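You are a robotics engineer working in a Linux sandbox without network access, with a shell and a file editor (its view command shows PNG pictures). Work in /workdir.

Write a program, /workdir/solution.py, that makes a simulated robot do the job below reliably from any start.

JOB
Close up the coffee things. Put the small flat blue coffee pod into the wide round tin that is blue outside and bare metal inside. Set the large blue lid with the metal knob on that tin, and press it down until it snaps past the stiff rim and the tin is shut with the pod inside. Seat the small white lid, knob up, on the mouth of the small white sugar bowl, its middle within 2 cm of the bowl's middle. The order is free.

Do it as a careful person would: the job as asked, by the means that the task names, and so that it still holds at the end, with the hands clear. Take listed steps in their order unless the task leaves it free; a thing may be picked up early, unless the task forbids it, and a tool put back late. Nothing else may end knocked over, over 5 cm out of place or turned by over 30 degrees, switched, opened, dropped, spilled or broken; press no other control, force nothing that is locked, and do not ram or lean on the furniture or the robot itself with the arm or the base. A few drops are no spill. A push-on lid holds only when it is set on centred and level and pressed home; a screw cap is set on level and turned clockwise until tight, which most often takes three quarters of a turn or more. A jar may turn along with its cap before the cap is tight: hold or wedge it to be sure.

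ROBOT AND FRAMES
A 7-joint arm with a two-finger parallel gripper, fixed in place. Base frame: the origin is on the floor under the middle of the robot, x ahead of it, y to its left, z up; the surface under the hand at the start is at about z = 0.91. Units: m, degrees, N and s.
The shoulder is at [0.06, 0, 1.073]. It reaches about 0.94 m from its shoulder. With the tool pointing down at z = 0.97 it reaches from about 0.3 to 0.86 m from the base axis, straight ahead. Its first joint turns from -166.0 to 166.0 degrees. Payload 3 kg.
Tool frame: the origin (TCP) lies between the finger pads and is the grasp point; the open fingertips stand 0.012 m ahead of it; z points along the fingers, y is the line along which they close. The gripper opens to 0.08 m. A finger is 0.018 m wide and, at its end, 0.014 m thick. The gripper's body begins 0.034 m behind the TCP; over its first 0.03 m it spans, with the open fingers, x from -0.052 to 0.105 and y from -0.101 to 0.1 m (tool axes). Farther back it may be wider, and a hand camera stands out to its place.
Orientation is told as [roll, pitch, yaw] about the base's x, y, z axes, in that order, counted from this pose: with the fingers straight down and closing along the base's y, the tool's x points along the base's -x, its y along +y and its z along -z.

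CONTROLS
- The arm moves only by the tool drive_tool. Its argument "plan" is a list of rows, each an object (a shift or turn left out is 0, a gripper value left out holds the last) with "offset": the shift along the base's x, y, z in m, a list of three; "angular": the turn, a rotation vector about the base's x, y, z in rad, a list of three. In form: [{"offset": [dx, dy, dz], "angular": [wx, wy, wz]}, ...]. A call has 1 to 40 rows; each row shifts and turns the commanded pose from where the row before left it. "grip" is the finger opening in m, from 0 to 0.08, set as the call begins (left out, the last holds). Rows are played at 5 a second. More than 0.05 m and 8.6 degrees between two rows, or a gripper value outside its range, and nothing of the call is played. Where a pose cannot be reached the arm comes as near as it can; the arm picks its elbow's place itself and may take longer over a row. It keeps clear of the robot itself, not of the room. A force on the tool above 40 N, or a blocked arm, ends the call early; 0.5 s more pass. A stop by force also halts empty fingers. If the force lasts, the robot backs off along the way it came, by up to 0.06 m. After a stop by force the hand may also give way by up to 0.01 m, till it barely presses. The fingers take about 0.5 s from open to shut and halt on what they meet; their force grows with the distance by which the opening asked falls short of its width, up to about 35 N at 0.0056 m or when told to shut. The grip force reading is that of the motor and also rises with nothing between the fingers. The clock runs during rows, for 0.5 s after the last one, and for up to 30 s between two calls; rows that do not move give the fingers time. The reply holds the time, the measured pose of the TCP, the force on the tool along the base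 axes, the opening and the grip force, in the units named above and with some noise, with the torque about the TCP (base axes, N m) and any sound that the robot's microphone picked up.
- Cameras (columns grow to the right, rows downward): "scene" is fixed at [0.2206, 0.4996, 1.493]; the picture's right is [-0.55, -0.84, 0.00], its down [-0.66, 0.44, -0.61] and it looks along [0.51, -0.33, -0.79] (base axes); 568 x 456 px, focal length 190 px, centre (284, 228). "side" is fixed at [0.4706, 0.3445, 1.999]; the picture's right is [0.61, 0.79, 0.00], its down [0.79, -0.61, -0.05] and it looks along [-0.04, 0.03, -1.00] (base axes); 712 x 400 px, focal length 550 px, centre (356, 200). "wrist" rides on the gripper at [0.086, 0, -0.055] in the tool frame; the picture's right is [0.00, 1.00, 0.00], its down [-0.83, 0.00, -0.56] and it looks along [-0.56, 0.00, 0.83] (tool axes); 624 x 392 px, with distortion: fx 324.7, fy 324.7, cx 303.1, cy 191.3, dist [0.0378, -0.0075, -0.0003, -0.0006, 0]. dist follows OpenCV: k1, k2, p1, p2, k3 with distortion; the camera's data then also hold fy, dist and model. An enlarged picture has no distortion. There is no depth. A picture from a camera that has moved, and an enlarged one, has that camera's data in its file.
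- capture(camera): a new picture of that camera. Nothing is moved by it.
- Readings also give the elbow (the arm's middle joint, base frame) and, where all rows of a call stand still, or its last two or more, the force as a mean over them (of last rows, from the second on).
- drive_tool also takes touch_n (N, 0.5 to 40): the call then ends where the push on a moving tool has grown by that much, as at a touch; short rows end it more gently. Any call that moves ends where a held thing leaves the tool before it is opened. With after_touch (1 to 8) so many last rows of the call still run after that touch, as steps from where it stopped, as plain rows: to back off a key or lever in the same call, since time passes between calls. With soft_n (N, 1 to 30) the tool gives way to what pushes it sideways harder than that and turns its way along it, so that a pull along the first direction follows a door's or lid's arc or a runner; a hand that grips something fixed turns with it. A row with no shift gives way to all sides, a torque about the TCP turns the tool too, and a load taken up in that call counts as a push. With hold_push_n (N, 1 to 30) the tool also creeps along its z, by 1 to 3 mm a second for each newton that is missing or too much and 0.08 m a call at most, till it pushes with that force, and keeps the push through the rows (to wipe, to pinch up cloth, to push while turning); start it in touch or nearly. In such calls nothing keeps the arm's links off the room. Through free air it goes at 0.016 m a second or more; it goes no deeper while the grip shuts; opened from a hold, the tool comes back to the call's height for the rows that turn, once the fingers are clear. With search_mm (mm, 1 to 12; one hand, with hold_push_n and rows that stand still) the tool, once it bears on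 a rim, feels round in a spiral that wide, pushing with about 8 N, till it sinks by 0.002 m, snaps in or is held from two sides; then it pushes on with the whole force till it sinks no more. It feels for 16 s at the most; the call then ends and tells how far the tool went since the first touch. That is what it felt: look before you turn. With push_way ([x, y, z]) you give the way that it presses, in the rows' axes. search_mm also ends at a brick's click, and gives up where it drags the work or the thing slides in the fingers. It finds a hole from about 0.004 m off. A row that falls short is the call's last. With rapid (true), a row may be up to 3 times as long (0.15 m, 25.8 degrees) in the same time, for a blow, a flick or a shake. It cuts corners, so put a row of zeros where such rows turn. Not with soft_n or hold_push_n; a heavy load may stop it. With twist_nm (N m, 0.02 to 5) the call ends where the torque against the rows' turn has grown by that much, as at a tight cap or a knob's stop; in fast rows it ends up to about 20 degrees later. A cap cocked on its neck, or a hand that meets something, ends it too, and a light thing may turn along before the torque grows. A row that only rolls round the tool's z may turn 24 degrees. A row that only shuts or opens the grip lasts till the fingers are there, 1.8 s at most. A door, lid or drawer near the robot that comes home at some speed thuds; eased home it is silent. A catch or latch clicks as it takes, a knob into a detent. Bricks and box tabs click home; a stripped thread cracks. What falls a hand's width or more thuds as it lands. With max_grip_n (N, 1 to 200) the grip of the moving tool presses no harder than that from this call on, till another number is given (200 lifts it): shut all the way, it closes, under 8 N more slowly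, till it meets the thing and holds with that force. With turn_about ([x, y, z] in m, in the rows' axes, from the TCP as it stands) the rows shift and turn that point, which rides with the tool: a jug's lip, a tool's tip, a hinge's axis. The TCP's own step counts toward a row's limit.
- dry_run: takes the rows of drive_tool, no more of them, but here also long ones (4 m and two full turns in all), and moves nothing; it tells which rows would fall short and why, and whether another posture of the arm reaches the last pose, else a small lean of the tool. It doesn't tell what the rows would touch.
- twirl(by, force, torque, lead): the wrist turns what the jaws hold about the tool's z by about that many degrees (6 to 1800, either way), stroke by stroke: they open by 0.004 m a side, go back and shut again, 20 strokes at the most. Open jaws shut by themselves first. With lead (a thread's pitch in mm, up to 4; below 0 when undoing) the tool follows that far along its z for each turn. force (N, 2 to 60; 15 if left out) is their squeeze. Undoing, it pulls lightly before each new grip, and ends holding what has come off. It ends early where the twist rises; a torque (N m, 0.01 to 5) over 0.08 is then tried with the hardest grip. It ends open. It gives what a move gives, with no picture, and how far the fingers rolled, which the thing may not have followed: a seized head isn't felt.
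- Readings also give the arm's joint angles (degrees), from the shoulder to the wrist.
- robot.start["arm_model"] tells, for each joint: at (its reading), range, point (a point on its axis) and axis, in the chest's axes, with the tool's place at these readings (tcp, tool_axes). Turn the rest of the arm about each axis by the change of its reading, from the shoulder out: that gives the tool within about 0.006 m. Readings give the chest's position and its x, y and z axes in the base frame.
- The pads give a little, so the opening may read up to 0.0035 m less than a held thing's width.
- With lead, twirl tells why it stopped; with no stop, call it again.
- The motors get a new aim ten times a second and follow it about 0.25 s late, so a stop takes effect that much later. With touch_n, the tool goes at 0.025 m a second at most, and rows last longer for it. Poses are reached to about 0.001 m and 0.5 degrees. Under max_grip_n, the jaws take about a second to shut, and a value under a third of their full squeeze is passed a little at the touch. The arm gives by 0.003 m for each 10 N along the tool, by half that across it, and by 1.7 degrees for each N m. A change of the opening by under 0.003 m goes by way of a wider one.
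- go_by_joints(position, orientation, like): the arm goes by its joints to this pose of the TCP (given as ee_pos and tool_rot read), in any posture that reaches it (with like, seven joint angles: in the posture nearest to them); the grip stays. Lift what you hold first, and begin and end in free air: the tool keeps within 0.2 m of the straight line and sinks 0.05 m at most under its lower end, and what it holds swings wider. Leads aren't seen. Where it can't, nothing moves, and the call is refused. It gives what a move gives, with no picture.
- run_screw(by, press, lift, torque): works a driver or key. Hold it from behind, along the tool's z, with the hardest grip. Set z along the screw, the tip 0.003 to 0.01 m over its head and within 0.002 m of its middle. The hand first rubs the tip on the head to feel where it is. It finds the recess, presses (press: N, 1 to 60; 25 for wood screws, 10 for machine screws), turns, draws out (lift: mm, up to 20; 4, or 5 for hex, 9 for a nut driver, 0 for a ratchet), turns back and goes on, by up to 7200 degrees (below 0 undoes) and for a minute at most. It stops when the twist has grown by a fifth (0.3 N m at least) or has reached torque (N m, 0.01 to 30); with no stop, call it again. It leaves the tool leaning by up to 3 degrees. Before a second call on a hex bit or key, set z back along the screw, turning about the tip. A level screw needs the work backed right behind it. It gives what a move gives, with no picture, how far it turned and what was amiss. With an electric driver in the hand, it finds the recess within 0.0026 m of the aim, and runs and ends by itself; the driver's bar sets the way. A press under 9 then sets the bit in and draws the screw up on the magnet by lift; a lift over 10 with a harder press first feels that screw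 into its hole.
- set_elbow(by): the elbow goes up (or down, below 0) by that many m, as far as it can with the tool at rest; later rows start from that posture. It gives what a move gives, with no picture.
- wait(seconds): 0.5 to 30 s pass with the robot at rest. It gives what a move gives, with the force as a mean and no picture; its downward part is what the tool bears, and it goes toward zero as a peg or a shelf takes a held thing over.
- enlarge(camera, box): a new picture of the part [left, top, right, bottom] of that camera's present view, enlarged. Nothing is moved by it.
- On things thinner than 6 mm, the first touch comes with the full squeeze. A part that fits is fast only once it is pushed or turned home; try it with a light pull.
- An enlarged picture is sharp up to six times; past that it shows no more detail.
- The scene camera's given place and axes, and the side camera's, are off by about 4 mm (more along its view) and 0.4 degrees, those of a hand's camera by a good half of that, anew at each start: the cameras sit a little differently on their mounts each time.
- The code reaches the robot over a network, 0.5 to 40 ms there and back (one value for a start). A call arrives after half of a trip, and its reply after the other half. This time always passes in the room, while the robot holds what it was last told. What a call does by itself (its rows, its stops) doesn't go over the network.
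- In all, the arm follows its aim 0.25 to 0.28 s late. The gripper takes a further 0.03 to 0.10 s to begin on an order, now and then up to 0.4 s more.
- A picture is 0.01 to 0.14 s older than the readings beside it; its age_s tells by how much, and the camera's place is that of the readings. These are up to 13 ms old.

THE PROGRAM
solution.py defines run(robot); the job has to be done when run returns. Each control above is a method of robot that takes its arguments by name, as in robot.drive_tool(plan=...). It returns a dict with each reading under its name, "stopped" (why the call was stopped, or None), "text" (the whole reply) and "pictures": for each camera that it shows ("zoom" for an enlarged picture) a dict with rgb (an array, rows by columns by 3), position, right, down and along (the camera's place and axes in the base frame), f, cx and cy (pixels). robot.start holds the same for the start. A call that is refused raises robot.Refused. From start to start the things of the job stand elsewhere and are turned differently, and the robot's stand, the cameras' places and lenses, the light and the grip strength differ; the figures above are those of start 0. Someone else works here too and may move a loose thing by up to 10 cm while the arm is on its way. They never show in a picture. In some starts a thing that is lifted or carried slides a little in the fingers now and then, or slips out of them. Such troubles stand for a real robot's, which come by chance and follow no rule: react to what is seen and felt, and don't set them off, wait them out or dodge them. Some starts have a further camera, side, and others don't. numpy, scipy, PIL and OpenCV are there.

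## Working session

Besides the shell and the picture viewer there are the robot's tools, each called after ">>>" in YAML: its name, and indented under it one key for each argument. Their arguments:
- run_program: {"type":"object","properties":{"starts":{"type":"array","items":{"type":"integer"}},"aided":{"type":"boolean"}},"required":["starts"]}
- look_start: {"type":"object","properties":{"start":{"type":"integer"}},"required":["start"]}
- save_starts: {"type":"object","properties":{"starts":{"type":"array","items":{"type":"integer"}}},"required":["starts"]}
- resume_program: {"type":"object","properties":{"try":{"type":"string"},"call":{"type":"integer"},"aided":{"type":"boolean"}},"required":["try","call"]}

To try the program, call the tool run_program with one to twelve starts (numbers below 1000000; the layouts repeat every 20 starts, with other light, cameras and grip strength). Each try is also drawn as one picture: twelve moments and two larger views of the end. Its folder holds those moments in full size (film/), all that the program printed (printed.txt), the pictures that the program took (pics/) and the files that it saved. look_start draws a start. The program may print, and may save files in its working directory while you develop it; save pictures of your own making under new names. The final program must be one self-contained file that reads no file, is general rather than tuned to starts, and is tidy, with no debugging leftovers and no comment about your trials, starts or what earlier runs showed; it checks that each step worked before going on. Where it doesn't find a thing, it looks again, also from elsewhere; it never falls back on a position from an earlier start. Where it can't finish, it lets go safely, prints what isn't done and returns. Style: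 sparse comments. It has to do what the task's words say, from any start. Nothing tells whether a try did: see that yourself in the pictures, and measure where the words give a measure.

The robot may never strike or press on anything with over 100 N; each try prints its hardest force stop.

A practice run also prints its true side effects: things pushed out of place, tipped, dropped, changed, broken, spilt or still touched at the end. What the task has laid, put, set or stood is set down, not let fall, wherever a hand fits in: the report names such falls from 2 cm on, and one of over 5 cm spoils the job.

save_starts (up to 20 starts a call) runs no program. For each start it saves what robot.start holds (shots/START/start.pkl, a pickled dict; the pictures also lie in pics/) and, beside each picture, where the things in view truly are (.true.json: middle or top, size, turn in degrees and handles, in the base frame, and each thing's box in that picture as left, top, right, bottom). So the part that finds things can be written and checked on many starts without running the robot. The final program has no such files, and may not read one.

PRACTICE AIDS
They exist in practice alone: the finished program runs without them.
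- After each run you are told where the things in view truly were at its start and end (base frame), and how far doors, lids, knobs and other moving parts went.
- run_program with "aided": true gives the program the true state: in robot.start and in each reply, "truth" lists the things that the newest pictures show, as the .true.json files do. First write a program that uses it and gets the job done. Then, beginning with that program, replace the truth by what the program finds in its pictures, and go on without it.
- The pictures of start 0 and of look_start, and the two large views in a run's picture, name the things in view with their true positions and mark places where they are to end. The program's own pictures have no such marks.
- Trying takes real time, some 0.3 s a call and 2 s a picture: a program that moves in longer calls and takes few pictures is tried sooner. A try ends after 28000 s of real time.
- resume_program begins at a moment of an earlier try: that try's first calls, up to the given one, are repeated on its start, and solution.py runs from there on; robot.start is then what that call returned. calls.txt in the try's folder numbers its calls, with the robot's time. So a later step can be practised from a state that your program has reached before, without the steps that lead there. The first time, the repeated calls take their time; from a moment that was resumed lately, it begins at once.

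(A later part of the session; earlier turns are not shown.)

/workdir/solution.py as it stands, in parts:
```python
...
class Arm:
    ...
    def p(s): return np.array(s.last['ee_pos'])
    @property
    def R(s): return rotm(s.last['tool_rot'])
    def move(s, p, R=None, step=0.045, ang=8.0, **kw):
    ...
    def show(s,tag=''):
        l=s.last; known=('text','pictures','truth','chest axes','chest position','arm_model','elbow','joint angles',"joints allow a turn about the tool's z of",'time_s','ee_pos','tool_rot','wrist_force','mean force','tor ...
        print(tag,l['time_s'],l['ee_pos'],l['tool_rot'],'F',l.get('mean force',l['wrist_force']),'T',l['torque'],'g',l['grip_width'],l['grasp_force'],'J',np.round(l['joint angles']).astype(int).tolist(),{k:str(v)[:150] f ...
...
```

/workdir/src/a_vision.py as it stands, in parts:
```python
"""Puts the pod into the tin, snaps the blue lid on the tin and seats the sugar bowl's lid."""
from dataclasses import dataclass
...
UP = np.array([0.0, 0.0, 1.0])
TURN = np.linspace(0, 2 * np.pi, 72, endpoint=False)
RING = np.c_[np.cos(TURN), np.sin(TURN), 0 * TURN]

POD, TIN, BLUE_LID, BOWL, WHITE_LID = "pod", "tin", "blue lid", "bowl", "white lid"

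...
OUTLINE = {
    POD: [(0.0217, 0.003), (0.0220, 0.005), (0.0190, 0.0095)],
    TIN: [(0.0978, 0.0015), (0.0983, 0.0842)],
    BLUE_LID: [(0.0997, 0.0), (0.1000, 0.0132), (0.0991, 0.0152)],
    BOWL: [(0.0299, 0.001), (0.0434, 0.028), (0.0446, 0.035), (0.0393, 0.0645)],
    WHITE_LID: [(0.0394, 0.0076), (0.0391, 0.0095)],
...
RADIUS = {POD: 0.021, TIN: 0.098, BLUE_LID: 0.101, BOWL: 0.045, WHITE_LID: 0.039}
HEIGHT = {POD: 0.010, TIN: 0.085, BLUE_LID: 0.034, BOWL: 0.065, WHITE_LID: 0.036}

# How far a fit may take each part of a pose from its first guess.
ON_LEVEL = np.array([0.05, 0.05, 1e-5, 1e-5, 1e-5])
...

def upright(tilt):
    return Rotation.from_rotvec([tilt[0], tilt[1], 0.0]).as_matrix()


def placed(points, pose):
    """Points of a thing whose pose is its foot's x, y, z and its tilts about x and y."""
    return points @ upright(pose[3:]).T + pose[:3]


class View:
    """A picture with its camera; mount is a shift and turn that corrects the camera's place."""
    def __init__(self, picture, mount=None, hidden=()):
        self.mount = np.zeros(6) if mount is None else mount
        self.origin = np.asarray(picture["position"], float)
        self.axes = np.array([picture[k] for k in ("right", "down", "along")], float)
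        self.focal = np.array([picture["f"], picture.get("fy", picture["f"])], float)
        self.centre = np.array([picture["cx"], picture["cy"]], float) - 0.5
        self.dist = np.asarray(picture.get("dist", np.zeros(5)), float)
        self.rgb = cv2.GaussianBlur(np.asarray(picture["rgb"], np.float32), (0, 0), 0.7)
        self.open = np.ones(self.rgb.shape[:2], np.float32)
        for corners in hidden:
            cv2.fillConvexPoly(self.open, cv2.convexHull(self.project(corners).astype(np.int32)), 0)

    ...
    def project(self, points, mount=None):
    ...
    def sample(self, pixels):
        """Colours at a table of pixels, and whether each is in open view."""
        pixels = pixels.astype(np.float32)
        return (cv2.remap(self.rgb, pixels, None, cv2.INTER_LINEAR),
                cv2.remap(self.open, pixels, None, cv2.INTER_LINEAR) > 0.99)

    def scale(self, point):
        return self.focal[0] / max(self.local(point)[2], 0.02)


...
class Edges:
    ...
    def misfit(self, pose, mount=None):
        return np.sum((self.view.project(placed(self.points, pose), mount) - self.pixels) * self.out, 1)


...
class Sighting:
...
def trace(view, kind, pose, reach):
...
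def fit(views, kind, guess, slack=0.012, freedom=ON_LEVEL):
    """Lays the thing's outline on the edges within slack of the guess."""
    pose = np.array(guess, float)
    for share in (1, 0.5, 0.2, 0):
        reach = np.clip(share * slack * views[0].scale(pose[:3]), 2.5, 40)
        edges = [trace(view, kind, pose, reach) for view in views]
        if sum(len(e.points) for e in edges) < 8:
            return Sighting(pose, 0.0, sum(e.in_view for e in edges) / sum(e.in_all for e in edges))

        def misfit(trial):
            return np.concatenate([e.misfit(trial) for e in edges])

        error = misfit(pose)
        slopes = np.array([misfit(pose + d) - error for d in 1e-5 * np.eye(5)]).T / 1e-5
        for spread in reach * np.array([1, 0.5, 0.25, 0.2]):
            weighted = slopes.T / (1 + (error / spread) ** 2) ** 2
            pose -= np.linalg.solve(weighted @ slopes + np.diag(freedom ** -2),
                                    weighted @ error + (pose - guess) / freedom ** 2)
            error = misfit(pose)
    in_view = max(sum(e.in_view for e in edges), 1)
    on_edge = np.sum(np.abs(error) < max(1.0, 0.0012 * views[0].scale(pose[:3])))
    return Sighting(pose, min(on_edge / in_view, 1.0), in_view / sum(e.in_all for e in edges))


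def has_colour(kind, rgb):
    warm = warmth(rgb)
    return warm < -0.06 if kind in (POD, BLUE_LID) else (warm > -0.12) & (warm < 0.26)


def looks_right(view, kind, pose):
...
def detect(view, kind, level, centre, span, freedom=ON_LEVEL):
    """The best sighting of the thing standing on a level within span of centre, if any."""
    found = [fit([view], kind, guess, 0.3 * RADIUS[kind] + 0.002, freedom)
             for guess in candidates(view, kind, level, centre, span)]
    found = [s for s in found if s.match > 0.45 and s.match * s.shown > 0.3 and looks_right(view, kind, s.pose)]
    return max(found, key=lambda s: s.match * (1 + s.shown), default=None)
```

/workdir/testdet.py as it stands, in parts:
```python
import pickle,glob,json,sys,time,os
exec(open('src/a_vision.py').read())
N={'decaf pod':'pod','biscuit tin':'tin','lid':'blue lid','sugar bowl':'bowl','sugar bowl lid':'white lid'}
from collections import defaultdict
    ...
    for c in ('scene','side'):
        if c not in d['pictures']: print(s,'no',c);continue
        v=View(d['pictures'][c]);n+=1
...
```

```bash
cd /workdir; python3 - <<'E'
s=open('src/a_vision.py').read()
i=s.index('# How far a fit'); j=s.index('def upright')
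s=s[:i]+'''# The ways in which a fit may change a pose, each row as long as a likely change.
ANY_POSE = np.diag([0.05, 0.05, 0.02, 0.2, 0.2])
ANY_HEIGHT, ON_LEVEL = ANY_POSE[:3], ANY_POSE[:2]


'''+s[j:]
s=s.replace("    pose = np.array(guess, float)\n","    pose, change = np.array(guess, float), np.zeros(len(freedom))\n")
s=s.replace("for d in 1e-5 * np.eye(5)]).T / 1e-5","for d in 1e-3 * freedom]).T / 1e-3")
s=s.replace('''            pose -= np.linalg.solve(weighted @ slopes + np.diag(freedom ** -2),
                                    weighted @ error + (pose - guess) / freedom ** 2)
''','''            change -= np.linalg.solve(weighted @ slopes + np.eye(len(change)), weighted @ error + change)
            pose = guess + change @ freedom
''')
open('src/a_vision.py','w').write(s)
E
cat > src/b_arm.py <<'E'


class Trouble(Exception):
    """A step did not work."""


def tool_axes(pose):
    """A tool pose is x, y, z, roll, pitch, yaw."""
    return Rotation.from_euler("xyz", pose[3:], degrees=True).as_matrix() @ np.diag([-1.0, 1.0, -1.0])


def on_tool(points, pose):
    return points @ tool_axes(pose).T + pose[:3]


def bearing(point):
    return np.degrees(np.arctan2(point[1], point[0]))


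def apart(a, b):
    return np.linalg.norm(np.asarray(a)[..., :2] - np.asarray(b)[..., :2], axis=-1)


def at_height(pose, z):
    return np.r_[pose[:2], z, pose[3:]]


def backed_off(pose, gap):
    return np.r_[on_tool(-gap * UP, pose), pose[3:]]


class Arm:
    REST = {"offset": [0.0, 0.0, 0.0]}

    def __init__(self, robot):
        self.robot, self.reading = robot, robot.start
        self.held_width = None
        self.snapped = False

    @property
    def pose(self):
        pose = np.r_[self.reading["ee_pos"], self.reading["tool_rot"]]
        least = bearing(pose) - 135  # yaw counts on through the wrist's range, without a jump
        pose[5] = (pose[5] - least) % 360 + least
        return pose

    @property
    def width(self):
        return self.reading["grip_width"]

    def call(self, control, **arguments):
        try:
            self.reading = getattr(self.robot, control)(**arguments)
        except self.robot.Refused as refusal:
            raise Trouble(f"{control} was refused: {refusal}") from refusal
        heard = str(self.reading.get("heard", ""))
        if "snap" in heard or "pop" in heard:
            self.snapped = heard.rfind("snap") > heard.rfind("pop")
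        if self.held_width and self.width < 0.7 * self.held_width:
            self.held_width = None
            raise Trouble("it slipped out of the fingers")

    def rows(self, path, step):
        rows, here = [], self.pose
        for there in path:
            count = max(np.linalg.norm(there[:3] - here[:3]) / step, np.abs(there[3:] - here[3:]).sum() / 8, 1)
            for pose in np.linspace(here, there, int(np.ceil(count)) + 1)[1:]:
                turn = Rotation.from_matrix(tool_axes(pose) @ tool_axes(here).T).as_rotvec()
                rows.append({"offset": (pose[:3] - here[:3]).tolist(), "angular": turn.tolist()})
                here = pose
        return rows

    def reaches(self, path):
        rows, here = [], self.pose
        for pose in path:
            turn = Rotation.from_matrix(tool_axes(pose) @ tool_axes(here).T).as_rotvec()
            rows.append({"offset": (pose[:3] - here[:3]).tolist(), "angular": turn.tolist()})
            here = pose
        try:
            return "every row is in reach" in self.robot.dry_run(plan=rows)["text"]
        except self.robot.Refused:
            return False

    def play(self, rows, **options):
        """Plays rows and tells whether a touch ended them."""
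        for first in range(0, len(rows), 40):
            self.call("drive_tool", plan=rows[first:first + 40], **options)
            stopped = self.reading["stopped"]
            if stopped and "as much as was asked" in stopped:
                return True
            if stopped:
                raise Trouble(stopped)
            if "out of reach" in self.reading["text"]:
                raise Trouble("the arm fell short")
        return False

    def move(self, path, step=0.045, **options):
        if self.play(self.rows(path, step), **options):
            raise Trouble("the hand met something")

    def feel(self, pose, force=3.0, step=0.002):
        return self.play(self.rows([pose], step), touch_n=force)

    def settle(self, pose, within=0.0004):
        for _ in range(6):
            error = pose[:3] - self.pose[:3]
            if np.abs(error).max() < within:
                return
            self.move([np.r_[self.pose[:3] + 0.8 * error, self.pose[3:]]], 0.004)

    def rise(self, z):
        if self.pose[2] < z - 0.003:
            self.move([at_height(self.pose, z)], 0.03)

    def grip(self, width):
        self.held_width = None
        self.play([self.REST] * 3, grip=float(min(width, 0.08)))

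    def swing(self, goal, clear):
        """A path round the base to the goal that crosses at or above the clear height."""
        ends = [at_height(p, max(p[2], clear)) for p in (self.pose, goal)]
        count = max(apart(*ends) / 0.085, np.abs(ends[1] - ends[0])[3:].sum() / 23, 1)
        path = np.linspace(*ends, int(np.ceil(count)) + 1)
        radius, angle = np.linspace(*[(np.hypot(*p[:2]), np.radians(bearing(p))) for p in ends], len(path)).T
        path[:, 0], path[:, 1] = radius * np.cos(angle), radius * np.sin(angle)
        return list(path[int(self.pose[2] > clear - 0.005):]) + ([goal] if goal[2] < clear else [])

    def raise_elbow(self):
        if abs(self.reading["joint angles"][2]) > 25:
            self.call("set_elbow", by=0.15)
E
cat > src/c_job.py <<'E'


FINGERTIP = 0.012
PALM = 0.034
GRIP_HEIGHT = {POD: 0.0128, BLUE_LID: 0.032, WHITE_LID: 0.033}
GRIP_WIDTH = {POD: 0.041, BLUE_LID: 0.020, WHITE_LID: 0.019}
SEAT = {POD: 0.004, BLUE_LID: 0.070, WHITE_LID: 0.058}  # foot over the counter, once in place
VESSEL = {POD: TIN, BLUE_LID: TIN, WHITE_LID: BOWL}
LOOK_FROM = {POD: 0.23, TIN: 0.33, BLUE_LID: 0.28, BOWL: 0.22, WHITE_LID: 0.22}

# The underside of the gripper's body and of its camera, in the tool frame.
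HAND = np.array([(x, y, -PALM) for x in (-0.03, 0, 0.03) for y in np.linspace(-0.103, 0.103, 11)]
                + [(x, y, -0.044) for x in (0.06, 0.085, 0.11) for y in (-0.022, 0, 0.022)])


def finger_corners(width, side, pad=0.004):
    return np.array([(x, side * (width / 2 + y), z) for x in (-0.009 - pad, 0.009 + pad)
                     for y, z in ((-pad, FINGERTIP + pad), (0.014 + pad, FINGERTIP + pad),
                                  (-pad, -0.04), (0.03 + pad, -0.04))])


class Eyes:
    """Finds the things and keeps their poses."""

    def __init__(self, robot, arm):
        self.robot, self.arm = robot, arm
        self.level = 0.91
        self.mount = np.zeros(6)
        self.height_doubt = 0.03
        self.poses = {}
        self.last_view = None
        pictures = robot.start["pictures"]
        self.fixed = {name: View(picture) for name, picture in pictures.items() if name != "wrist"}
        wrist, axes = pictures["wrist"], tool_axes(arm.pose)
        self.camera = (wrist["position"] - arm.pose[:3]) @ axes
        self.gaze = (0.99 * np.asarray(wrist["along"]) - 0.14 * np.asarray(wrist["down"])) @ axes

    @property
    def clear(self):
        return self.level + 0.135

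    def look(self, hidden=()):
        fingers = [on_tool(finger_corners(self.arm.width, side), self.arm.pose) for side in (-1, 1)]
        picture = self.robot.capture(camera="wrist")["pictures"]["wrist"]
        self.last_view = View(picture, self.mount, fingers + list(hidden))
        return self.last_view

    def look_at(self, point, distance, turn=0.0, pitch=15.0):
        """Aims the hand camera at a point, as steeply as the arm's reach allows."""
        self.arm.raise_elbow()
        for lean in (0, 10, 20, 30, 40, -12):
            pose = np.array([0, 0, 0, -lean * np.sin(np.radians(turn)), pitch - lean * np.cos(np.radians(turn)),
                             bearing(point) + turn])
            pose[:3] = point[:3] - on_tool(self.camera + distance * self.gaze, pose)
            path = self.arm.swing(at_height(pose, max(pose[2], self.clear)), self.clear)
            if self.arm.reaches(path):
                self.arm.move(path + [path[-1]], grip=0.08)
                return self.look()
        return None

    def look_at_thing(self, kind, pose, turn=0.0, pitch=15.0):
        return self.look_at(pose[:3] + UP * HEIGHT[kind] / 2, LOOK_FROM[kind], turn, pitch)

    def best_place(self, views, kind, centre=(0.06, 0.0), span=0.9):
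        found = [s for s in (detect(view, kind, self.level, centre, span) for view in views) if s]
        return max(found, key=lambda s: s.match).pose if found else None

    def fixed_views(self, centre, span):
        """Enlarged pictures of a part of the counter from the cameras in the room."""
        views = []
        for name, view in self.fixed.items():
            pixels = view.project(RING * span + np.r_[centre[:2], self.level])
            size = view.open.shape[::-1]
            low, high = np.clip(pixels.min(0) - 15, 0, size), np.clip(pixels.max(0) + 15, 0, size)
            if min(high - low) > 30:
                box = [int(v) for v in (*low, *high)]
                views.append(View(self.robot.enlarge(camera=name, box=box)["pictures"]["zoom"]))
        return views

    def middle(self):
        return np.median(list(self.poses.values()), 0) if self.poses else self.arm.pose

    def refresh(self, kinds):
        """Takes note of things that the room's cameras show in a new place."""
        views = self.fixed_views(self.middle(), 0.5)
        for kind in kinds:
            pose = self.best_place(views, kind, self.poses[kind], 0.15)
            if pose is not None and apart(pose, self.poses[kind]) > 0.03:
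                self.poses[kind] = pose

    def leads(self, kind):
        """Places where the thing may be, from ever wider searches."""
        if kind in self.poses:
            yield self.poses[kind]
        centre = self.poses.get(kind, self.middle())
        for span in (0.3, 0.6):
            yield self.best_place(self.fixed_views(centre, span), kind, centre, span)
        for turn in (0, 35, -35, 70, -70, -105):
            angle = np.radians(np.clip(bearing(centre) + turn, -80, 80))
            for radius, pitch in ((0.45, 15), (0.72, 0)):
                point = np.array([radius * np.cos(angle), radius * np.sin(angle), self.level])
                view = self.look_at(point, 0.47, pitch=pitch)
                if view:
                    yield self.best_place([view], kind)

    def recognise(self, view, kind, near):
        """The pose of the thing, if the view shows it standing on the counter."""
        seen = detect(view, kind, self.level, near, 0.2, ANY_HEIGHT)
        if not seen or abs(seen.pose[2] - self.level) > self.height_doubt * (2.5 if kind == POD else 1):
            return None
        ray = seen.pose[:3] + UP * max(OUTLINE[kind])[1] - view.origin
        return np.r_[seen.pose[:3] + ray * (self.level - seen.pose[2]) / ray[2], 0, 0]

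    def locate(self, kind):
        for pose in self.leads(kind):
            for _ in range(3):
                view = None if pose is None else self.look_at_thing(kind, pose)
                if view is None:
                    break
                aim, pose = pose, self.recognise(view, kind, pose)
                if pose is not None and apart(aim, pose) < 0.035:
                    self.poses[kind] = pose
                    return pose
        raise Trouble(f"the {kind} is not to be found")

    def survey(self):
        for kind in OUTLINE:
            pose = self.best_place(self.fixed.values(), kind)
            if pose is not None:
                self.poses[kind] = pose
        views = []
        for kind in (TIN, BLUE_LID, POD, BOWL, WHITE_LID):
            try:
                self.locate(kind)
                views.append(self.last_view)
                last = kind
            except Trouble as trouble:
                self.poses.pop(kind, None)
                print(trouble)
        if not views:
            raise Trouble("none of the things is to be found")
        for _ in range(2):
            for turn, pitch in ((-85, -10), (0, -15), (85, -10), (175, 15)):
                views.append(self.look_at_thing(last, self.poses[last], turn, pitch))
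            if self.calibrate([view for view in views if view]):
                return
            self.locate(last)
            views = [self.last_view]
        raise Trouble("the hand camera's views do not agree")

    def calibrate(self, views):
        """Finds the hand camera's mounting error and the counter's height from views on all sides."""
        starts, edges = [], []
        for kind, pose in self.poses.items():
            seen = [(view, fit([view], kind, pose, freedom=ANY_HEIGHT)) for view in views]
            seen = [(view, s) for view, s in seen if s.match > 0.6 and s.shown > 0.5
                    and np.linalg.norm(s.pose - pose) < 0.025 and looks_right(view, kind, s.pose)]
            if len(seen) > 1:
                edges += [(len(starts), trace(view, kind, s.pose, 2.5)) for view, s in seen]
                starts.append(pose[:2])
        if len({id(e.view) for _, e in edges}) < 4:
            return False

        def misfits(x):
            places = x[7:].reshape(-1, 3)
            return [e.misfit(np.r_[places[i, :2], x[6], 0, 0], x[:6]) + 100 * places[i, 2] for i, e in edges]

        def residuals(x):
            return np.concatenate(misfits(x) + [x[:6] / 0.004, x[9::3] / 0.001])

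        start = np.r_[self.mount, self.level, np.c_[starts, np.zeros(len(starts))].ravel()]
        x = least_squares(residuals, start, loss="soft_l1", f_scale=0.5, x_scale=1e-3, max_nfev=25).x
        if np.percentile([np.median(np.abs(m)) for m in misfits(x)], 75) > 0.8:
            return False
        self.mount, self.level, self.height_doubt = x[:6], x[6], 0.008
        for pose in self.poses.values():
            pose[2] = self.level
        return True


class Job:
    def __init__(self, robot):
        self.arm = Arm(robot)
        self.eyes = Eyes(robot, self.arm)
        self.poses = self.eyes.poses
        self.done = set()
        self.counter = None
        self.in_hand = None
        self.grip_view = None
        self.grip_bias = None

    def begin(self):
        self.eyes.survey()
        rims = np.vstack([RING[:, :2] * RADIUS[kind] + pose[:2] for kind, pose in self.poses.items()])
        self.counter = cv2.convexHull(rims.astype(np.float32))

    def others(self, kind):
        """Place, radius and top of each thing that may be in the way."""
        return [(pose, RADIUS[k], pose[2] + HEIGHT[k]) for k, pose in self.poses.items() if k != kind]

    def off_counter(self, places, margin):
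        """How far places lie outside the stretch of counter that the things stood on."""
        inside = [cv2.pointPolygonTest(self.counter, (float(x), float(y)), True) for x, y in places]
        return np.maximum(margin - np.array(inside), 0)

    def room(self, points, kind):
        gaps = [np.maximum(apart(points, pose) - radius, points[:, 2] - top).min()
                for pose, radius, top in self.others(kind)]
        return min(gaps, default=1.0)

    def grasps(self, kind, opening):
        """Tool poses that grip the thing, the roomiest and plainest first."""
        thing = self.poses[kind]
        centre = placed(UP * GRIP_HEIGHT[kind], thing)
        hand = np.vstack([HAND] + [finger_corners(opening, side, 0) for side in (-1, 1)])
        ranked = []
        for turn in range(-90, 181, 10):
            yaw = bearing(centre) + turn
            normal = Rotation.from_euler("z", -yaw, degrees=True).apply(upright(thing[3:])[:, 2])
            pose = np.r_[centre, np.degrees([-np.arcsin(normal[1]), np.arctan2(normal[0], normal[2])]), yaw]
            ranked.append((abs(turn) / 20000 - min(self.room(on_tool(hand, pose), kind), 0.025), turn, pose))
        return [pose for _, _, pose in sorted(ranked)]

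    def approach(self, kind):
        """Brings the open fingers round the thing, watching that it stays where it was."""
        arm, eyes = self.arm, self.eyes
        opening = GRIP_WIDTH[kind] + 0.022
        for grasp in self.grasps(kind, opening):
            path = arm.swing(backed_off(grasp, 0.07), eyes.clear)
            if arm.reaches(path + [grasp]):
                break
        else:
            raise Trouble(f"the {kind} is out of reach")
        arm.move(path + [path[-1]], grip=opening)
        for gap in (0.005, None):
            seen = fit([eyes.look()], kind, self.poses[kind], 0.006)
            if seen.match < 0.35 or apart(seen.pose, self.poses[kind]) > 0.004:
                raise Trouble(f"the {kind} is no longer where it was")
            if gap:
                arm.move([backed_off(grasp, gap)], 0.005, touch_n=5)
                arm.settle(backed_off(grasp, gap), 0.0006)
        return grasp

    def pick(self, kind):
        arm, eyes = self.arm, self.eyes
        eyes.locate(kind)
        grasp = self.approach(kind)
        if kind == POD:
            # The flat pod needs the fingertips right down at the counter, but not pressing on it.
            if not arm.feel(backed_off(grasp, -0.005), step=0.001):
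                raise Trouble("the counter is not under the pod")
            arm.settle(np.r_[arm.pose[:2], arm.pose[2] + 0.0007], 0.0004)
        else:
            arm.move([grasp], 0.002, touch_n=5)
            arm.settle(grasp, 0.0006)
        arm.grip(0.0)
        if abs(arm.width - GRIP_WIDTH[kind]) > 0.004:
            raise Trouble(f"the fingers missed the {kind}")
        arm.held_width = arm.width
        self.in_hand = (self.poses[kind][:3] - arm.pose[:3]) @ tool_axes(arm.pose) * [1, 0, 1]
        self.grip_view = eyes.look()
        if kind != POD:
            self.grip_bias = self.lid_shift(self.grip_view, kind)
        arm.move([backed_off(arm.pose, 0.02)], 0.01)

    def pod_slide(self):
        """How far the pod has slid in the fingers since they closed."""
        before, now = self.grip_view, self.eyes.look()
        top = on_tool(self.in_hand - UP * HEIGHT[POD], self.arm.pose)
        (u, v), scale = now.project(top).astype(int), now.scale(top)
        wide, high, play = (int(scale * size) for size in (0.012, 0.009, 0.012))
        patch = before.rgb[v - high:v + high, u - wide:u + wide]
        around = now.rgb[v - high - play:v + high + 4, u - wide - 6:u + wide + 6]
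        _, likeness, _, (_, row) = cv2.minMaxLoc(cv2.matchTemplate(around, patch, cv2.TM_CCOEFF_NORMED))
        return (play - row) / (0.85 * scale) if likeness > 0.3 else 0.0

    def held_pose(self, slide=0.0, swing=0.0):
        """The pose of a held thing that has slid along the fingers and swung between them."""
        axes = tool_axes(self.arm.pose) @ Rotation.from_rotvec([0, swing, 0]).as_matrix()
        lean = np.cross(UP, -axes[:, 2])[:2]
        lean *= 1 / np.sinc(np.arccos(np.clip(-axes[2, 2], -1, 1)) / np.pi)
        return np.r_[self.arm.pose[:3] + axes @ (self.in_hand + slide * UP), lean]

    def lid_shift(self, view, kind):
        """A held lid's slide and swing as a view shows them."""
        plain, likely = self.held_pose(), np.array([0.005, 0.05])
        freedom = np.array([self.held_pose(*change) - plain for change in np.diag(likely)])
        seen = max((fit([view], kind, plain + lower * freedom[0], 0.007, freedom) for lower in (0, 1.5)),
                   key=lambda s: s.match)
        if seen.match < 0.25:
            return None
        return likely * np.linalg.lstsq(freedom.T, seen.pose - plain, rcond=None)[0]

    def held_lid(self, kind):
        shift = self.lid_shift(self.eyes.look(), kind)
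        if shift is None:
            return self.held_pose()
        return self.held_pose(*(shift if self.grip_bias is None else shift - self.grip_bias))

    def route(self, kind, goal):
        """A low path for a held thing that goes round other things where it can, else over them."""
        start = self.arm.pose
        share = np.linspace(0, 1, int(apart(start, goal) / 0.025) + 2)[:, None]
        way = goal[:2] - start[:2]
        across = np.array([-way[1], way[0]]) / (np.linalg.norm(way) + 1e-6)
        others = self.others(kind)

        def bent(bend):
            return start[:2] + share * way + bend * np.sin(np.pi * share) * across

        def cost(bend):
            places = bent(bend)
            over = sum(np.clip(radius + RADIUS[kind] + 0.03 - apart(places, pose), 0, 0.05).sum()
                       for pose, radius, _ in others if apart(pose, goal) > radius)
            cramped = np.maximum(0.34 - np.hypot(*places.T), 0).sum()
            return abs(bend) / 4 + over + 2 * self.off_counter(places, 0.015).sum() + 2 * cramped

        places = bent(min(np.linspace(-0.14, 0.14, 15), key=cost))
        hang = self.in_hand[2]
        z = np.full(len(places), self.eyes.level + hang + 0.025)
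        for pose, radius, top in others:
            gap = apart(places, pose) - radius
            z = np.maximum(z, np.where(gap < RADIUS[kind] + 0.02, top + hang + 0.022, 0))
            z = np.maximum(z, np.where(gap < 0.125, top - PALM + 0.015, 0))
        z = np.max([z, np.r_[z[1:], goal[2]], np.r_[z[0], z[:-1]]], 0)
        return list(np.c_[places, z, 0 * places, start[5] + share * (goal[5] - start[5])])

    def let_go(self, kind):
        self.arm.grip(GRIP_WIDTH[kind] + (0.008 if kind == POD else 0.02))

    def put_down(self, kind):
        """Sets the held thing on a free part of the counter close by."""
        arm = self.arm
        places = arm.pose[:2] + np.mgrid[-0.36:0.37:0.015, -0.36:0.37:0.015].reshape(2, -1).T
        cost = apart(places, arm.pose) + 10 * self.off_counter(places, RADIUS[kind])
        cost += 10 * np.maximum(np.abs(np.hypot(*places.T) - 0.59) - 0.21, 0)
        for pose, radius, _ in self.others(kind):
            cost += 30 * np.maximum(radius + max(RADIUS[kind] + 0.025, 0.07) - apart(places, pose), 0)
        place, z = places[cost.argmin()], self.eyes.level + self.in_hand[2]
        goal = np.r_[place, z + 0.02, 0, 0, arm.pose[5] + bearing(place) - bearing(arm.pose)]
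        arm.move(self.route(kind, goal), 0.03)
        if not arm.feel(at_height(goal, z - 0.008), step=0.003) or arm.pose[2] > z + 0.02:
            raise Trouble(f"there is no room to put the {kind} down")
        self.poses[kind] = np.r_[place, self.eyes.level, 0, 0]
        self.let_go(kind)

    def dips(self):
        """Tool poses low in the tin. The hand is wider than the tin, so it leans and dips one end in."""
        tin = self.poses[TIN]
        first = 1 if bearing(self.poses.get(BLUE_LID, tin)) < bearing(tin) else -1
        for turn in (20, 40, 0, 60, 80):
            for side in (first, -first):
                yaw = bearing(tin) - side * turn
                offset = Rotation.from_euler("z", yaw, degrees=True).apply([-0.012, side * 0.040, 0.034])
                yield np.r_[tin[:3] + offset, side * 22, 8, yaw]

    def pod_in_tin(self):
        tin = self.poses[TIN]
        view = self.eyes.look()
        floor = np.array([RING * r for r in np.arange(0.003, 0.095, 0.002)])
        rgb, seen = view.sample(view.project(placed(floor + UP * HEIGHT[POD], tin)))
        area = np.sum((has_colour(POD, rgb) & seen) * np.linalg.norm(floor, axis=2)) * 0.002 * TURN[1]
        return area > 0.15 * np.pi * RADIUS[POD] ** 2

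    def stow_pod(self, patient):
        arm, eyes = self.arm, self.eyes
        tin = eyes.locate(TIN)
        for dip in self.dips():
            over = at_height(dip, eyes.clear)
            if arm.reaches(arm.swing(over, eyes.clear) + [dip]):
                break
        else:
            raise Trouble("the tin is out of reach")
        self.pick(POD)
        path = self.route(POD, over)
        low = next(i for i, pose in enumerate(path) if pose[2] > tin[2] + HEIGHT[TIN])
        if low:
            arm.move(path[:low], 0.04)
        if patient and self.pod_slide() > 0.002:
            raise Trouble("the pod has slid in the fingers")
        for pose, share in zip(path[low:], np.linspace(0, 1, len(path) - low)):
            pose[3:5] = share * over[3:5]
            pose[2] = max(pose[2], over[2] - 0.015 * (1 - share))
        arm.move(path[low:], 0.045)
        seen = fit([eyes.look()], TIN, tin, 0.008)
        if seen.match < 0.3 or apart(seen.pose, tin) > 0.004:
            raise Trouble("the tin is no longer where it was")
        arm.move([at_height(dip, dip[2] + 0.025)], 0.03)
        if arm.feel(dip, step=0.005) and arm.pose[2] > dip[2] + 0.015:
            raise Trouble("the hand does not get into the tin")
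        self.let_go(POD)
        arm.move([over, over], 0.02)
        self.poses[POD] = np.r_[dip[:2], tin[2] + SEAT[POD], 0, 0]
        if not self.pod_in_tin():
            raise Trouble("the pod does not show in the tin")

    def centre_lid(self, kind, foot):
        """Moves the hand so that the held lid is level, with its foot at the given point."""
        arm = self.arm
        lid = self.held_lid(kind)
        undo = upright(-lid[3:])
        turned = undo @ tool_axes(arm.pose) @ np.diag([-1.0, 1.0, -1.0])
        goal = np.r_[foot + undo @ (arm.pose[:3] - lid[:3]),
                     Rotation.from_matrix(turned).as_euler("xyz", degrees=True)[:2], arm.pose[5]]
        arm.move([goal], 0.005, touch_n=4)
        arm.settle(goal)

    def carry_over(self, kind):
        vessel = self.poses[VESSEL[kind]]
        rim = vessel[:3] + UP * HEIGHT[VESSEL[kind]]
        turn = self.arm.pose[5] - bearing(self.arm.pose)
        for turn in (turn, 0, 90, -80, 170):
            path = self.route(kind, np.r_[rim + UP * (self.in_hand[2] + 0.022), 0, 0, bearing(rim) + turn])
            if self.arm.reaches(path + [backed_off(path[-1], -0.04)]):
                self.arm.move(path + [path[-1]], 0.035)
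                return rim
        raise Trouble(f"the {VESSEL[kind]} is out of reach")

    def shut_tin(self, patient):
        arm, eyes = self.arm, self.eyes
        eyes.locate(TIN)
        self.pick(BLUE_LID)
        rim = self.carry_over(BLUE_LID)
        home = eyes.level + SEAT[BLUE_LID]
        for _ in range(2):
            self.centre_lid(BLUE_LID, rim + 0.006 * UP)
            touched = arm.feel(at_height(arm.pose, arm.pose[2] - 0.028), force=4)
            lid = self.held_lid(BLUE_LID)
            if touched and lid[2] + RADIUS[BLUE_LID] * np.linalg.norm(lid[3:]) < rim[2] - 0.004:
                break
            arm.rise(arm.pose[2] + 0.035)
        else:
            raise Trouble("the blue lid does not go over the rim")
        self.poses[BLUE_LID] = np.r_[rim[:2], home, 0, 0]
        self.let_go(BLUE_LID)
        self.press_home()

    def press_home(self):
        """Presses with a fingertip on either side of the knob, so that rising cannot pull the lid."""
        arm, lid = self.arm, self.poses[BLUE_LID]
        shut = np.r_[lid[:2], lid[2] + 0.0186 + FINGERTIP, 0, 0, arm.pose[5]]
        arm.move([backed_off(shut, 0.012)], 0.01)
        for force in (18, 30):
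            touched = arm.feel(backed_off(shut, -0.03), force)
            proud = arm.pose[2] - shut[2]
            arm.move([backed_off(shut, 0.012)], 0.01)
            if touched and arm.snapped and abs(proud) < 0.003:
                return
        raise Trouble("the blue lid has not snapped shut")

    def cover_bowl(self, patient):
        arm, eyes = self.arm, self.eyes
        bowl = eyes.locate(BOWL)
        self.pick(WHITE_LID)
        rim = self.carry_over(WHITE_LID)
        disc = np.vstack([RING * (RADIUS[WHITE_LID] + 0.002) + UP * h for h in (0, 0.012)])
        seen = fit([eyes.look([placed(disc, self.held_pose())])], BOWL, bowl, 0.006)
        if seen.match < 0.3 or apart(seen.pose, bowl) > 0.004:
            raise Trouble("the bowl is no longer where it was")
        self.centre_lid(WHITE_LID, rim + 0.006 * UP)
        if not arm.feel(at_height(arm.pose, arm.pose[2] - 0.02)):
            raise Trouble("the bowl does not take the white lid")
        self.poses[WHITE_LID] = np.r_[rim[:2], bowl[2] + SEAT[WHITE_LID], 0, 0]
        self.let_go(WHITE_LID)

    def recover(self, kind):
        """Frees the hand after a trouble and lifts it clear."""
        if self.arm.held_width:
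            self.put_down(kind)
        elif self.arm.width < GRIP_WIDTH[kind] + 0.005:
            self.let_go(kind)
        self.arm.rise(self.eyes.clear)


def run(robot):
    job = Job(robot)
    job.begin()
    for kind, step in ((POD, job.stow_pod), (BLUE_LID, job.shut_tin), (WHITE_LID, job.cover_bowl)):
        for attempt in range(4):
            try:
                step(attempt < 3)
                break
            except Trouble as trouble:
                print(f"{kind}: {trouble}")
                job.recover(kind)
    for kind in (WHITE_LID, BLUE_LID):
        job.eyes.look_at_thing(kind, job.poses[kind], pitch=25)
E
cat > src/z_dev.py <<'E'


# ---- development wrapper
import pickle as _pk, time as _time, traceback as _tb
_N={'decaf pod':'pod','biscuit tin':'tin','lid':'blue lid','sugar bowl':'bowl','sugar bowl lid':'white lid'}
_T={}; _L=[]; _S={'t':0}
class _Spy:
    def __init__(s,r):
        s.r=r; s.start=dict(r.start); s.Refused=r.Refused; s.n=0; s.note(r.start)
        if _NOSIDE: s.start['pictures']={k:v for k,v in r.start['pictures'].items() if k!='side'}
    def note(s,o):
        for t in o.get('truth',[]):
            if t['name'] in _N: _T[_N[t['name']]]=t
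    def __getattr__(s,name):
        def f(**kw):
            o=getattr(s.r,name)(**kw); s.n+=1; s.note(o)
            known=('text','pictures','truth','chest axes','chest position','elbow','joint angles',"joints allow a turn about the tool's z of",'time_s','ee_pos','tool_rot','wrist_force','mean force','torque','grip_width','grasp_force','stopped')
            ex={k[:30]:str(v)[:110] for k,v in o.items() if k not in known}
            if 'ee_pos' in o:
                _S['t']=o['time_s']
                _L.append(f"  {s.n} {name[:5]} n{len(kw.get('plan',[]))} {({k:v for k,v in kw.items() if k!='plan'}) or ''} t{o['time_s']} {o['ee_pos']} {o['tool_rot']} F{o.get('mean force',o['wrist_force'])[2]} g{o['grip_width']} J{np.round(o['joint angles']).astype(int).tolist()} {ex or ''}".replace(', ',','))
            elif name!='dry_run' or 'every row' not in o['text']: _L.append(f"  {s.n} {name} {o['text'][:110] if name=='dry_run' else ''}")
            return o
        return f
def _r(v,k=4):
    if isinstance(v,np.ndarray): return np.round(v,k).tolist()
    if isinstance(v,Sighting): return (_r(v.pose),round(float(v.match),2),round(float(v.shown),2))
    if isinstance(v,(float,np.floating)): return round(float(v),k)
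    return v if isinstance(v,(str,bool,int,np.bool_,type(None))) else '.'
def _err(kind,pose):
    if kind not in _T or pose is None: return ''
    return f"err{np.round((placed(UP*HEIGHT[kind]/2,pose)-_T[kind]['centre'])*1e3,1).tolist()} tilt {np.degrees(np.linalg.norm(pose[3:])):.1f}/{_T[kind].get('tilt')}"
def _wrap(cls,name):
    f=getattr(cls,name,None)
    if f is None: return
    def g(self,*a,**k):
        try: o=f(self,*a,**k)
        except Trouble as e: _L.append(f"* t{_S['t']} {name}{[_r(x) for x in a]} TROUBLE {e}"); raise
        x=''
        if a and isinstance(a[0],str) and isinstance(o,np.ndarray) and len(o)==5: x=_err(a[0],o)
        if name=='calibrate': x=f'{_r(self.mount*1e3,1)} {self.level:.4f}'
        if name=='pod_slide' and POD in _T: x=f"true {self.arm.pose[2]-_T[POD]['centre'][2]+0.005-self.in_hand[2]:.4f}"
        if name in('centre_lid','let_go','stow_pod') and _T:
            kk=a[0] if name!='stow_pod' else POD; x=f"{[(_T[q]['centre'],_T[q].get('tilt')) for q in (kk,VESSEL[kk]) if q in _T]}"
        _L.append(f"* t{_S['t']} {name}{[_r(x) for x in a if isinstance(x,str)]} -> {_r(o)} {x}".replace(', ',',')); return o
    setattr(cls,name,g)
for _n in ('locate','calibrate','still_there','seated','lying'): _wrap(Eyes,_n)
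for _n in ('pick','pod_slide','lid_shift','held_lid','pod_in_tin','centre_lid','let_go','stow_pod','shut_tin','press_home','cover_bowl','put_down','recover'): _wrap(Job,_n)
_run=run
def run(robot):
    t=_time.process_time()
    try: _run(_Spy(robot))
    except Exception: _L.append('* '+_tb.format_exc()); print(_tb.format_exc()[-600:])
    _L.append(f'* cpu {_time.process_time()-t:.1f}')
    open('log.txt','w').write('\n'.join(_L)+'\n')
E
cat > build.sh <<'E'
#!/bin/bash
# build.sh final | dev [noside]
cd /workdir; cat src/a_vision.py src/b_arm.py src/c_job.py > solution.py
if [ "$1" != final ]; then printf "\n_NOSIDE = %s\n" $([ "$2" = noside ] && echo True || echo False) >> solution.py; cat src/z_dev.py >> solution.py; fi
python3 -c "import solution"
E
chmod +x build.sh; ./build.sh dev; python3 testdet.py | cut -c1-220
```

```text
('scene', 'blue lid') err 0.007 0.018 match [0.89 0.97 1.  ] miss [] wrong []
('scene', 'bowl') err 0.006 0.017 match [0.51 0.55 0.89] miss [18, 125, 137] wrong []
('scene', 'pod') err 0.005 0.022 match [0.84 1.   1.  ] miss [16, 128] wrong [(17, [0.79, 0.19], 0.49)]
('scene', 'tin') err 0.005 0.023 match [0.51 0.62 0.99] miss [2, 130, 133, 135, 137] wrong []
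('scene', 'white lid') err 0.006 0.021 match [0.73 0.89 1.  ] miss [] wrong []
('side', 'blue lid') err 0.004 0.007 match [0.96 0.97 1.  ] miss [] wrong []
('side', 'bowl') err 0.004 0.006 match [0.51 0.63 0.9 ] miss [] wrong []
('side', 'pod') err 0.004 0.007 match [1. 1. 1.] miss [2, 124] wrong []
('side', 'tin') err 0.004 0.007 match [0.57 0.77 0.99] miss [] wrong []
('side', 'white lid') err 0.004 0.008 match [0.62 0.81 1.  ] miss [] wrong []
0.2399145931005478
```

>>> run_program:
  starts: [10]
  aided: true

```text
start 10: the program ran to its end; ended at 263 s after 284 calls; force stops 0; side effects: none; picture: runs/010_start10/film.png
truly, at the start (base frame, m): decaf pod middle [0.207, 0.496, 0.915], turned 47.0 degrees; biscuit tin middle [0.439, 0.595, 0.952], turned -130.0 degrees; sugar bowl lid middle [0.373, 0.12, 0.928], turned 138.0 degrees; sugar bowl middle [0.245, 0.245, 0.942], turned -46.0 degrees; lid middle [0.562, 0.4, 0.927], turned -135.0 degrees
truly, at the end (base frame, m): decaf pod middle [0.401, 0.627, 0.919], turned 12.0 degrees; biscuit tin middle [0.439, 0.595, 0.952], turned -130.0 degrees; sugar bowl lid middle [0.245, 0.244, 0.986], turned 165.0 degrees; sugar bowl middle [0.245, 0.245, 0.942], turned -46.0 degrees; lid middle [0.44, 0.595, 0.999], turned -117.0 degrees; dish brush middle [0.509, 0.933, 1.046], turned -50.0 degrees; spray bottle middle [0.856, 0.643, 1.161], turned -45.0 degrees
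truly, parts that move: tap spout turns from 0 (shut) to 60 (open) degrees: 0 at the start, 0 to 0 on the way, 0 at the end; tap lever turns from 0 (shut) to 40 (open) degrees: -0 at the start, -0 to -0 on the way, -0 at the end; spray bottle trigger turns from 0 (shut) to 20 (open) degrees: -0 at the start, -0 to -0 on the way, -0 at the end
blue lid: the blue lid has not snapped shut
blue lid: the tin is not to be found
blue lid: the tin is not to be found
blue lid: the tin is not to be found
```

```bash
cd /workdir; R=$(ls -d runs/* | tail -1); grep -E '^\*|dry_run|set_e|heard' $R/log.txt | cut -c1-200 | head -70
```

```text
  1 dry_run would fall short: row 4 (row 4: the arm is stretched; short by 0.066 m and 11.0 degrees; no clear posture reac
* t3.0 locate['tin'] -> [0.4396,0.5971,0.91,0.0,0.0] err[0.6,2.1,0.5] tilt 0.0/0
* t5.2 locate['blue lid'] -> [0.5639,0.4025,0.91,0.0,0.0] err[1.9,2.5,0.0] tilt 0.0/0
* t8.0 locate['pod'] -> [0.2072,0.498,0.91,0.0,0.0] err[0.2,2.0,0.0] tilt 0.0/0
* t10.0 locate['bowl'] -> [0.2456,0.2477,0.91,0.0,0.0] err[0.6,2.7,0.5] tilt 0.0/0
* t12.0 locate['white lid'] -> [0.375,0.1221,0.91,0.0,0.0] err[2.0,2.1,0.0] tilt 0.0/0
  26 set_e n0 {'by': 0.15} t23.7 [0.3839,0.0872,1.067] [-0.1,-9.8,102.9] F0.4 g0.0801 J[26,-40,-15,156,1,63,-88] {'out of reach,approached as fa': 'row 1'}
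* t28.0 calibrate[] -> True [1.6,2.7,1.6,2.6,0.5,-3.8] 0.9090
  30 dry_run would fall short: row 7 (row 7: the arm is stretched; short by 0.061 m and 14.0 degrees; no clear posture reac
* t33.2 locate['tin'] -> [0.4399,0.595,0.909,0.0,0.0] err[0.9,-0.0,-0.5] tilt 0.0/0
* t35.3 locate['pod'] -> [0.2078,0.496,0.909,0.0,0.0] err[0.8,0.0,-1.0] tilt 0.0/0
* t52.4 pick['pod'] -> None 
* t53.8 pod_slide[] -> 0.0 true -0.0009
* t61.4 let_go['pod'] -> None [([0.401,0.626,0.919],0),([0.439,0.595,0.952],0)]
* t63.3 pod_in_tin[] -> True 
* t63.3 stow_pod[] -> None [([0.401,0.626,0.919],0),([0.439,0.595,0.952],0)]
  67 dry_run would fall short: row 2, 3 (row 2: the arm is stretched; short by 0.007 m and 1.0 degrees; no clear posture re
* t65.4 locate['tin'] -> [0.4399,0.5949,0.909,0.0,0.0] err[0.9,-0.1,-0.5] tilt 0.0/0
* t67.4 locate['blue lid'] -> [0.5631,0.3998,0.909,0.0,0.0] err[1.1,-0.2,-1.0] tilt 0.0/0
* t77.0 lid_shift['blue lid'] -> [-0.0008,0.0039] 
* t78.1 pick['blue lid'] -> None 
* t82.7 lid_shift['blue lid'] -> [-0.0003,0.0018] 
* t82.7 held_lid['blue lid'] -> [0.4394,0.5941,1.0155,0.0027,0.0001] err[0.4,1.1,-1.5] tilt 0.2/0
* t84.0 centre_lid['blue lid'] -> None [([0.44,0.594,1.019],0),([0.439,0.595,0.952],0)]
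* t87.2 lid_shift['blue lid'] -> [-0.0002,0.0019] 
* t87.2 held_lid['blue lid'] -> [0.4401,0.5955,0.9807,0.003,-0.0023] err[1.0,0.4,-1.3] tilt 0.2/0
  92 drive n3 {'grip': 0.04} t88.5 [0.4401,0.5954,1.0131] [0.0,-0.1,53.0] F-0.05 g0.0396 J[46,32,15,83,-8,66,9] {'heard': 'snap'}
* t88.5 let_go['blue lid'] -> None [([0.439,0.594,0.999],0),([0.439,0.595,0.952],0)]
* t96.9 press_home[] TROUBLE the blue lid has not snapped shut
* t96.9 shut_tin[True] TROUBLE the blue lid has not snapped shut
* t97.7 recover['blue lid'] -> None 
  99 dry_run would fall short: row 1 (row 1: the arm is stretched; short by 0.054 m and 5.0 degrees; no clear posture reach
  116 set_e n0 {'by': 0.15} t107.3 [0.0762,0.4214,1.2963] [0.1,14.9,80.0] F-0.9 g0.0799 J[51,-14,30,96,7,111,1] {'out of reach,approached as fa': 'row 1'}
  120 set_e n0 {'by': 0.15} t109.7 [0.1033,0.5877,1.2774] [0.0,0.2,79.9] F-0.3 g0.0799 J[54,9,36,78,-6,94,9] {'out of reach,approached as fa': 'row 1'}
  130 set_e n0 {'by': 0.15} t120.0 [0.0751,0.4186,1.2958] [0.2,14.7,80.2] F0.0 g0.0799 J[53,-15,28,97,7,111,1] {'out of reach,approached as fa': 'row 1'}
  134 set_e n0 {'by': 0.15} t122.8 [0.1054,0.5874,1.2748] [-0.2,-0.1,79.9] F-0.7 g0.0799 J[56,9,34,79,-5,94,9] {'out of reach,approached as fa': 'row 1'}
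  144 set_e n0 {'by': 0.15} t134.3 [0.2668,-0.3348,1.2956] [0.1,14.9,-51.4] F-0.3 g0.0799 J[-24,-19,-26,101,-8,111,2] {'out of reach,approached as fa': 'row 1'}
* t135.9 locate['tin'] TROUBLE the tin is not to be found
* t135.9 shut_tin[True] TROUBLE the tin is not to be found
* t135.9 recover['blue lid'] -> None 
  148 set_e n0 {'by': 0.15} t136.8 [0.3693,-0.468,1.277] [0.0,0.0,-51.6] F-0.6 g0.0799 J[-25,2,-32,86,1,92,-6] {'out of reach,approached as fa': 'row 1'}
  149 dry_run would fall short: row 11, 12, 13 (row 11: the arm is stretched; short by 0.045 m and 4.0 degrees; no clear pos
  166 set_e n0 {'by': 0.15} t152.2 [0.0748,0.419,1.2962] [-0.5,14.7,79.8] F0.2 g0.0799 J[46,-16,34,97,8,111,0] {'out of reach,approached as fa': 'row 1'}
  170 set_e n0 {'by': 0.15} t155.1 [0.1047,0.5872,1.2758] [0.1,0.0,80.2] F0.4 g0.0799 J[50,10,40,79,-6,94,9] {'out of reach,approached as fa': 'row 1'}
  180 set_e n0 {'by': 0.15} t165.7 [0.0737,0.4211,1.298] [0.3,14.7,80.2] F-0.1 g0.0799 J[46,-15,34,96,9,111,0] {'out of reach,approached as fa': 'row 1'}
  184 set_e n0 {'by': 0.15} t168.5 [0.1044,0.5876,1.2758] [0.0,0.1,79.9] F-0.1 g0.0799 J[50,10,40,78,-6,94,10] {'out of reach,approached as fa': 'row 1'}
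  194 set_e n0 {'by': 0.15} t180.3 [0.264,-0.3348,1.2973] [-0.3,15.2,-51.7] F-0.2 g0.0799 J[-44,-17,-11,101,-4,111,-3] {'out of reach,approached as fa': 'row 1'}
* t182.2 locate['tin'] TROUBLE the tin is not to be found
* t182.2 shut_tin[True] TROUBLE the tin is not to be found
* t182.2 recover['blue lid'] -> None 
  198 dry_run would fall short: row 11, 12, 13 (row 11: the arm is stretched; short by 0.056 m and 5.0 degrees; no clear pos
  206 set_e n0 {'by': 0.15} t191.4 [0.4168,0.564,1.1954] [0.0,4.8,53.7] F0.5 g0.0799 J[42,28,24,62,-10,96,9] {'out of reach,approached as fa': 'row 1'}
  213 set_e n0 {'by': 0.15} t196.7 [0.357,0.4808,1.274] [0.2,0.3,53.4] F0.6 g0.0799 J[34,3,26,85,-1,92,6] {'out of reach,approached as fa': 'row 1'}
  217 set_e n0 {'by': 0.15} t199.9 [0.0721,0.4194,1.2979] [0.0,14.7,80.3] F0.8 g0.0799 J[45,-16,35,96,9,111,-1] {'out of reach,approached as fa': 'row 1'}
  221 set_e n0 {'by': 0.15} t202.9 [0.1067,0.5876,1.2738] [0.0,0.1,80.1] F0.0 g0.0799 J[48,10,42,79,-7,94,10] {'out of reach,approached as fa': 'row 1'}
  231 set_e n0 {'by': 0.15} t213.4 [0.0754,0.4194,1.2969] [0.0,14.7,79.8] F0.3 g0.0799 J[42,-16,37,96,9,111,-1] {'out of reach,approached as fa': 'row 1'}
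  235 set_e n0 {'by': 0.15} t216.2 [0.1063,0.5883,1.2757] [-0.1,0.2,80.1] F-0.3 g0.0799 J[47,11,45,78,-8,94,10] {'out of reach,approached as fa': 'row 1'}
  245 set_e n0 {'by': 0.15} t228.0 [0.2642,-0.3328,1.2954] [0.4,14.6,-51.4] F-0.6 g0.0799 J[-46,-18,-9,102,-4,110,-4] {'out of reach,approached as fa': 'row 1'}
* t230.0 locate['tin'] TROUBLE the tin is not to be found
* t230.0 shut_tin[False] TROUBLE the tin is not to be found
* t230.0 recover['blue lid'] -> None 
* t235.6 locate['bowl'] -> [0.2455,0.2446,0.909,0.0,0.0] err[0.5,-0.4,-0.5] tilt 0.0/0
  252 set_e n0 {'by': 0.15} t237.2 [0.2628,0.2652,1.0853] [-0.3,15.0,45.1] F0.0 g0.0799 J[46,-29,5,143,3,81,4] {'out of reach,approached as fa': 'row 1'}
* t239.2 locate['white lid'] -> [0.3734,0.1198,0.909,0.0,0.0] err[0.4,-0.2,-1.0] tilt 0.0/0
* t247.7 lid_shift['white lid'] -> [-0.0002,-0.001] 
* t248.7 pick['white lid'] -> None 
* t251.5 lid_shift['white lid'] -> [0.0004,-0.004] 
* t251.5 held_lid['white lid'] -> [0.2456,0.2444,0.996,0.0034,0.0016] err[0.7,0.3,-1.0] tilt 0.2/0
* t255.1 centre_lid['white lid'] -> None [([0.245,0.244,1.0],0),([0.245,0.245,0.942],0)]
* t258.9 let_go['white lid'] -> None [([0.245,0.244,0.986],0),([0.245,0.245,0.942],0)]
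```

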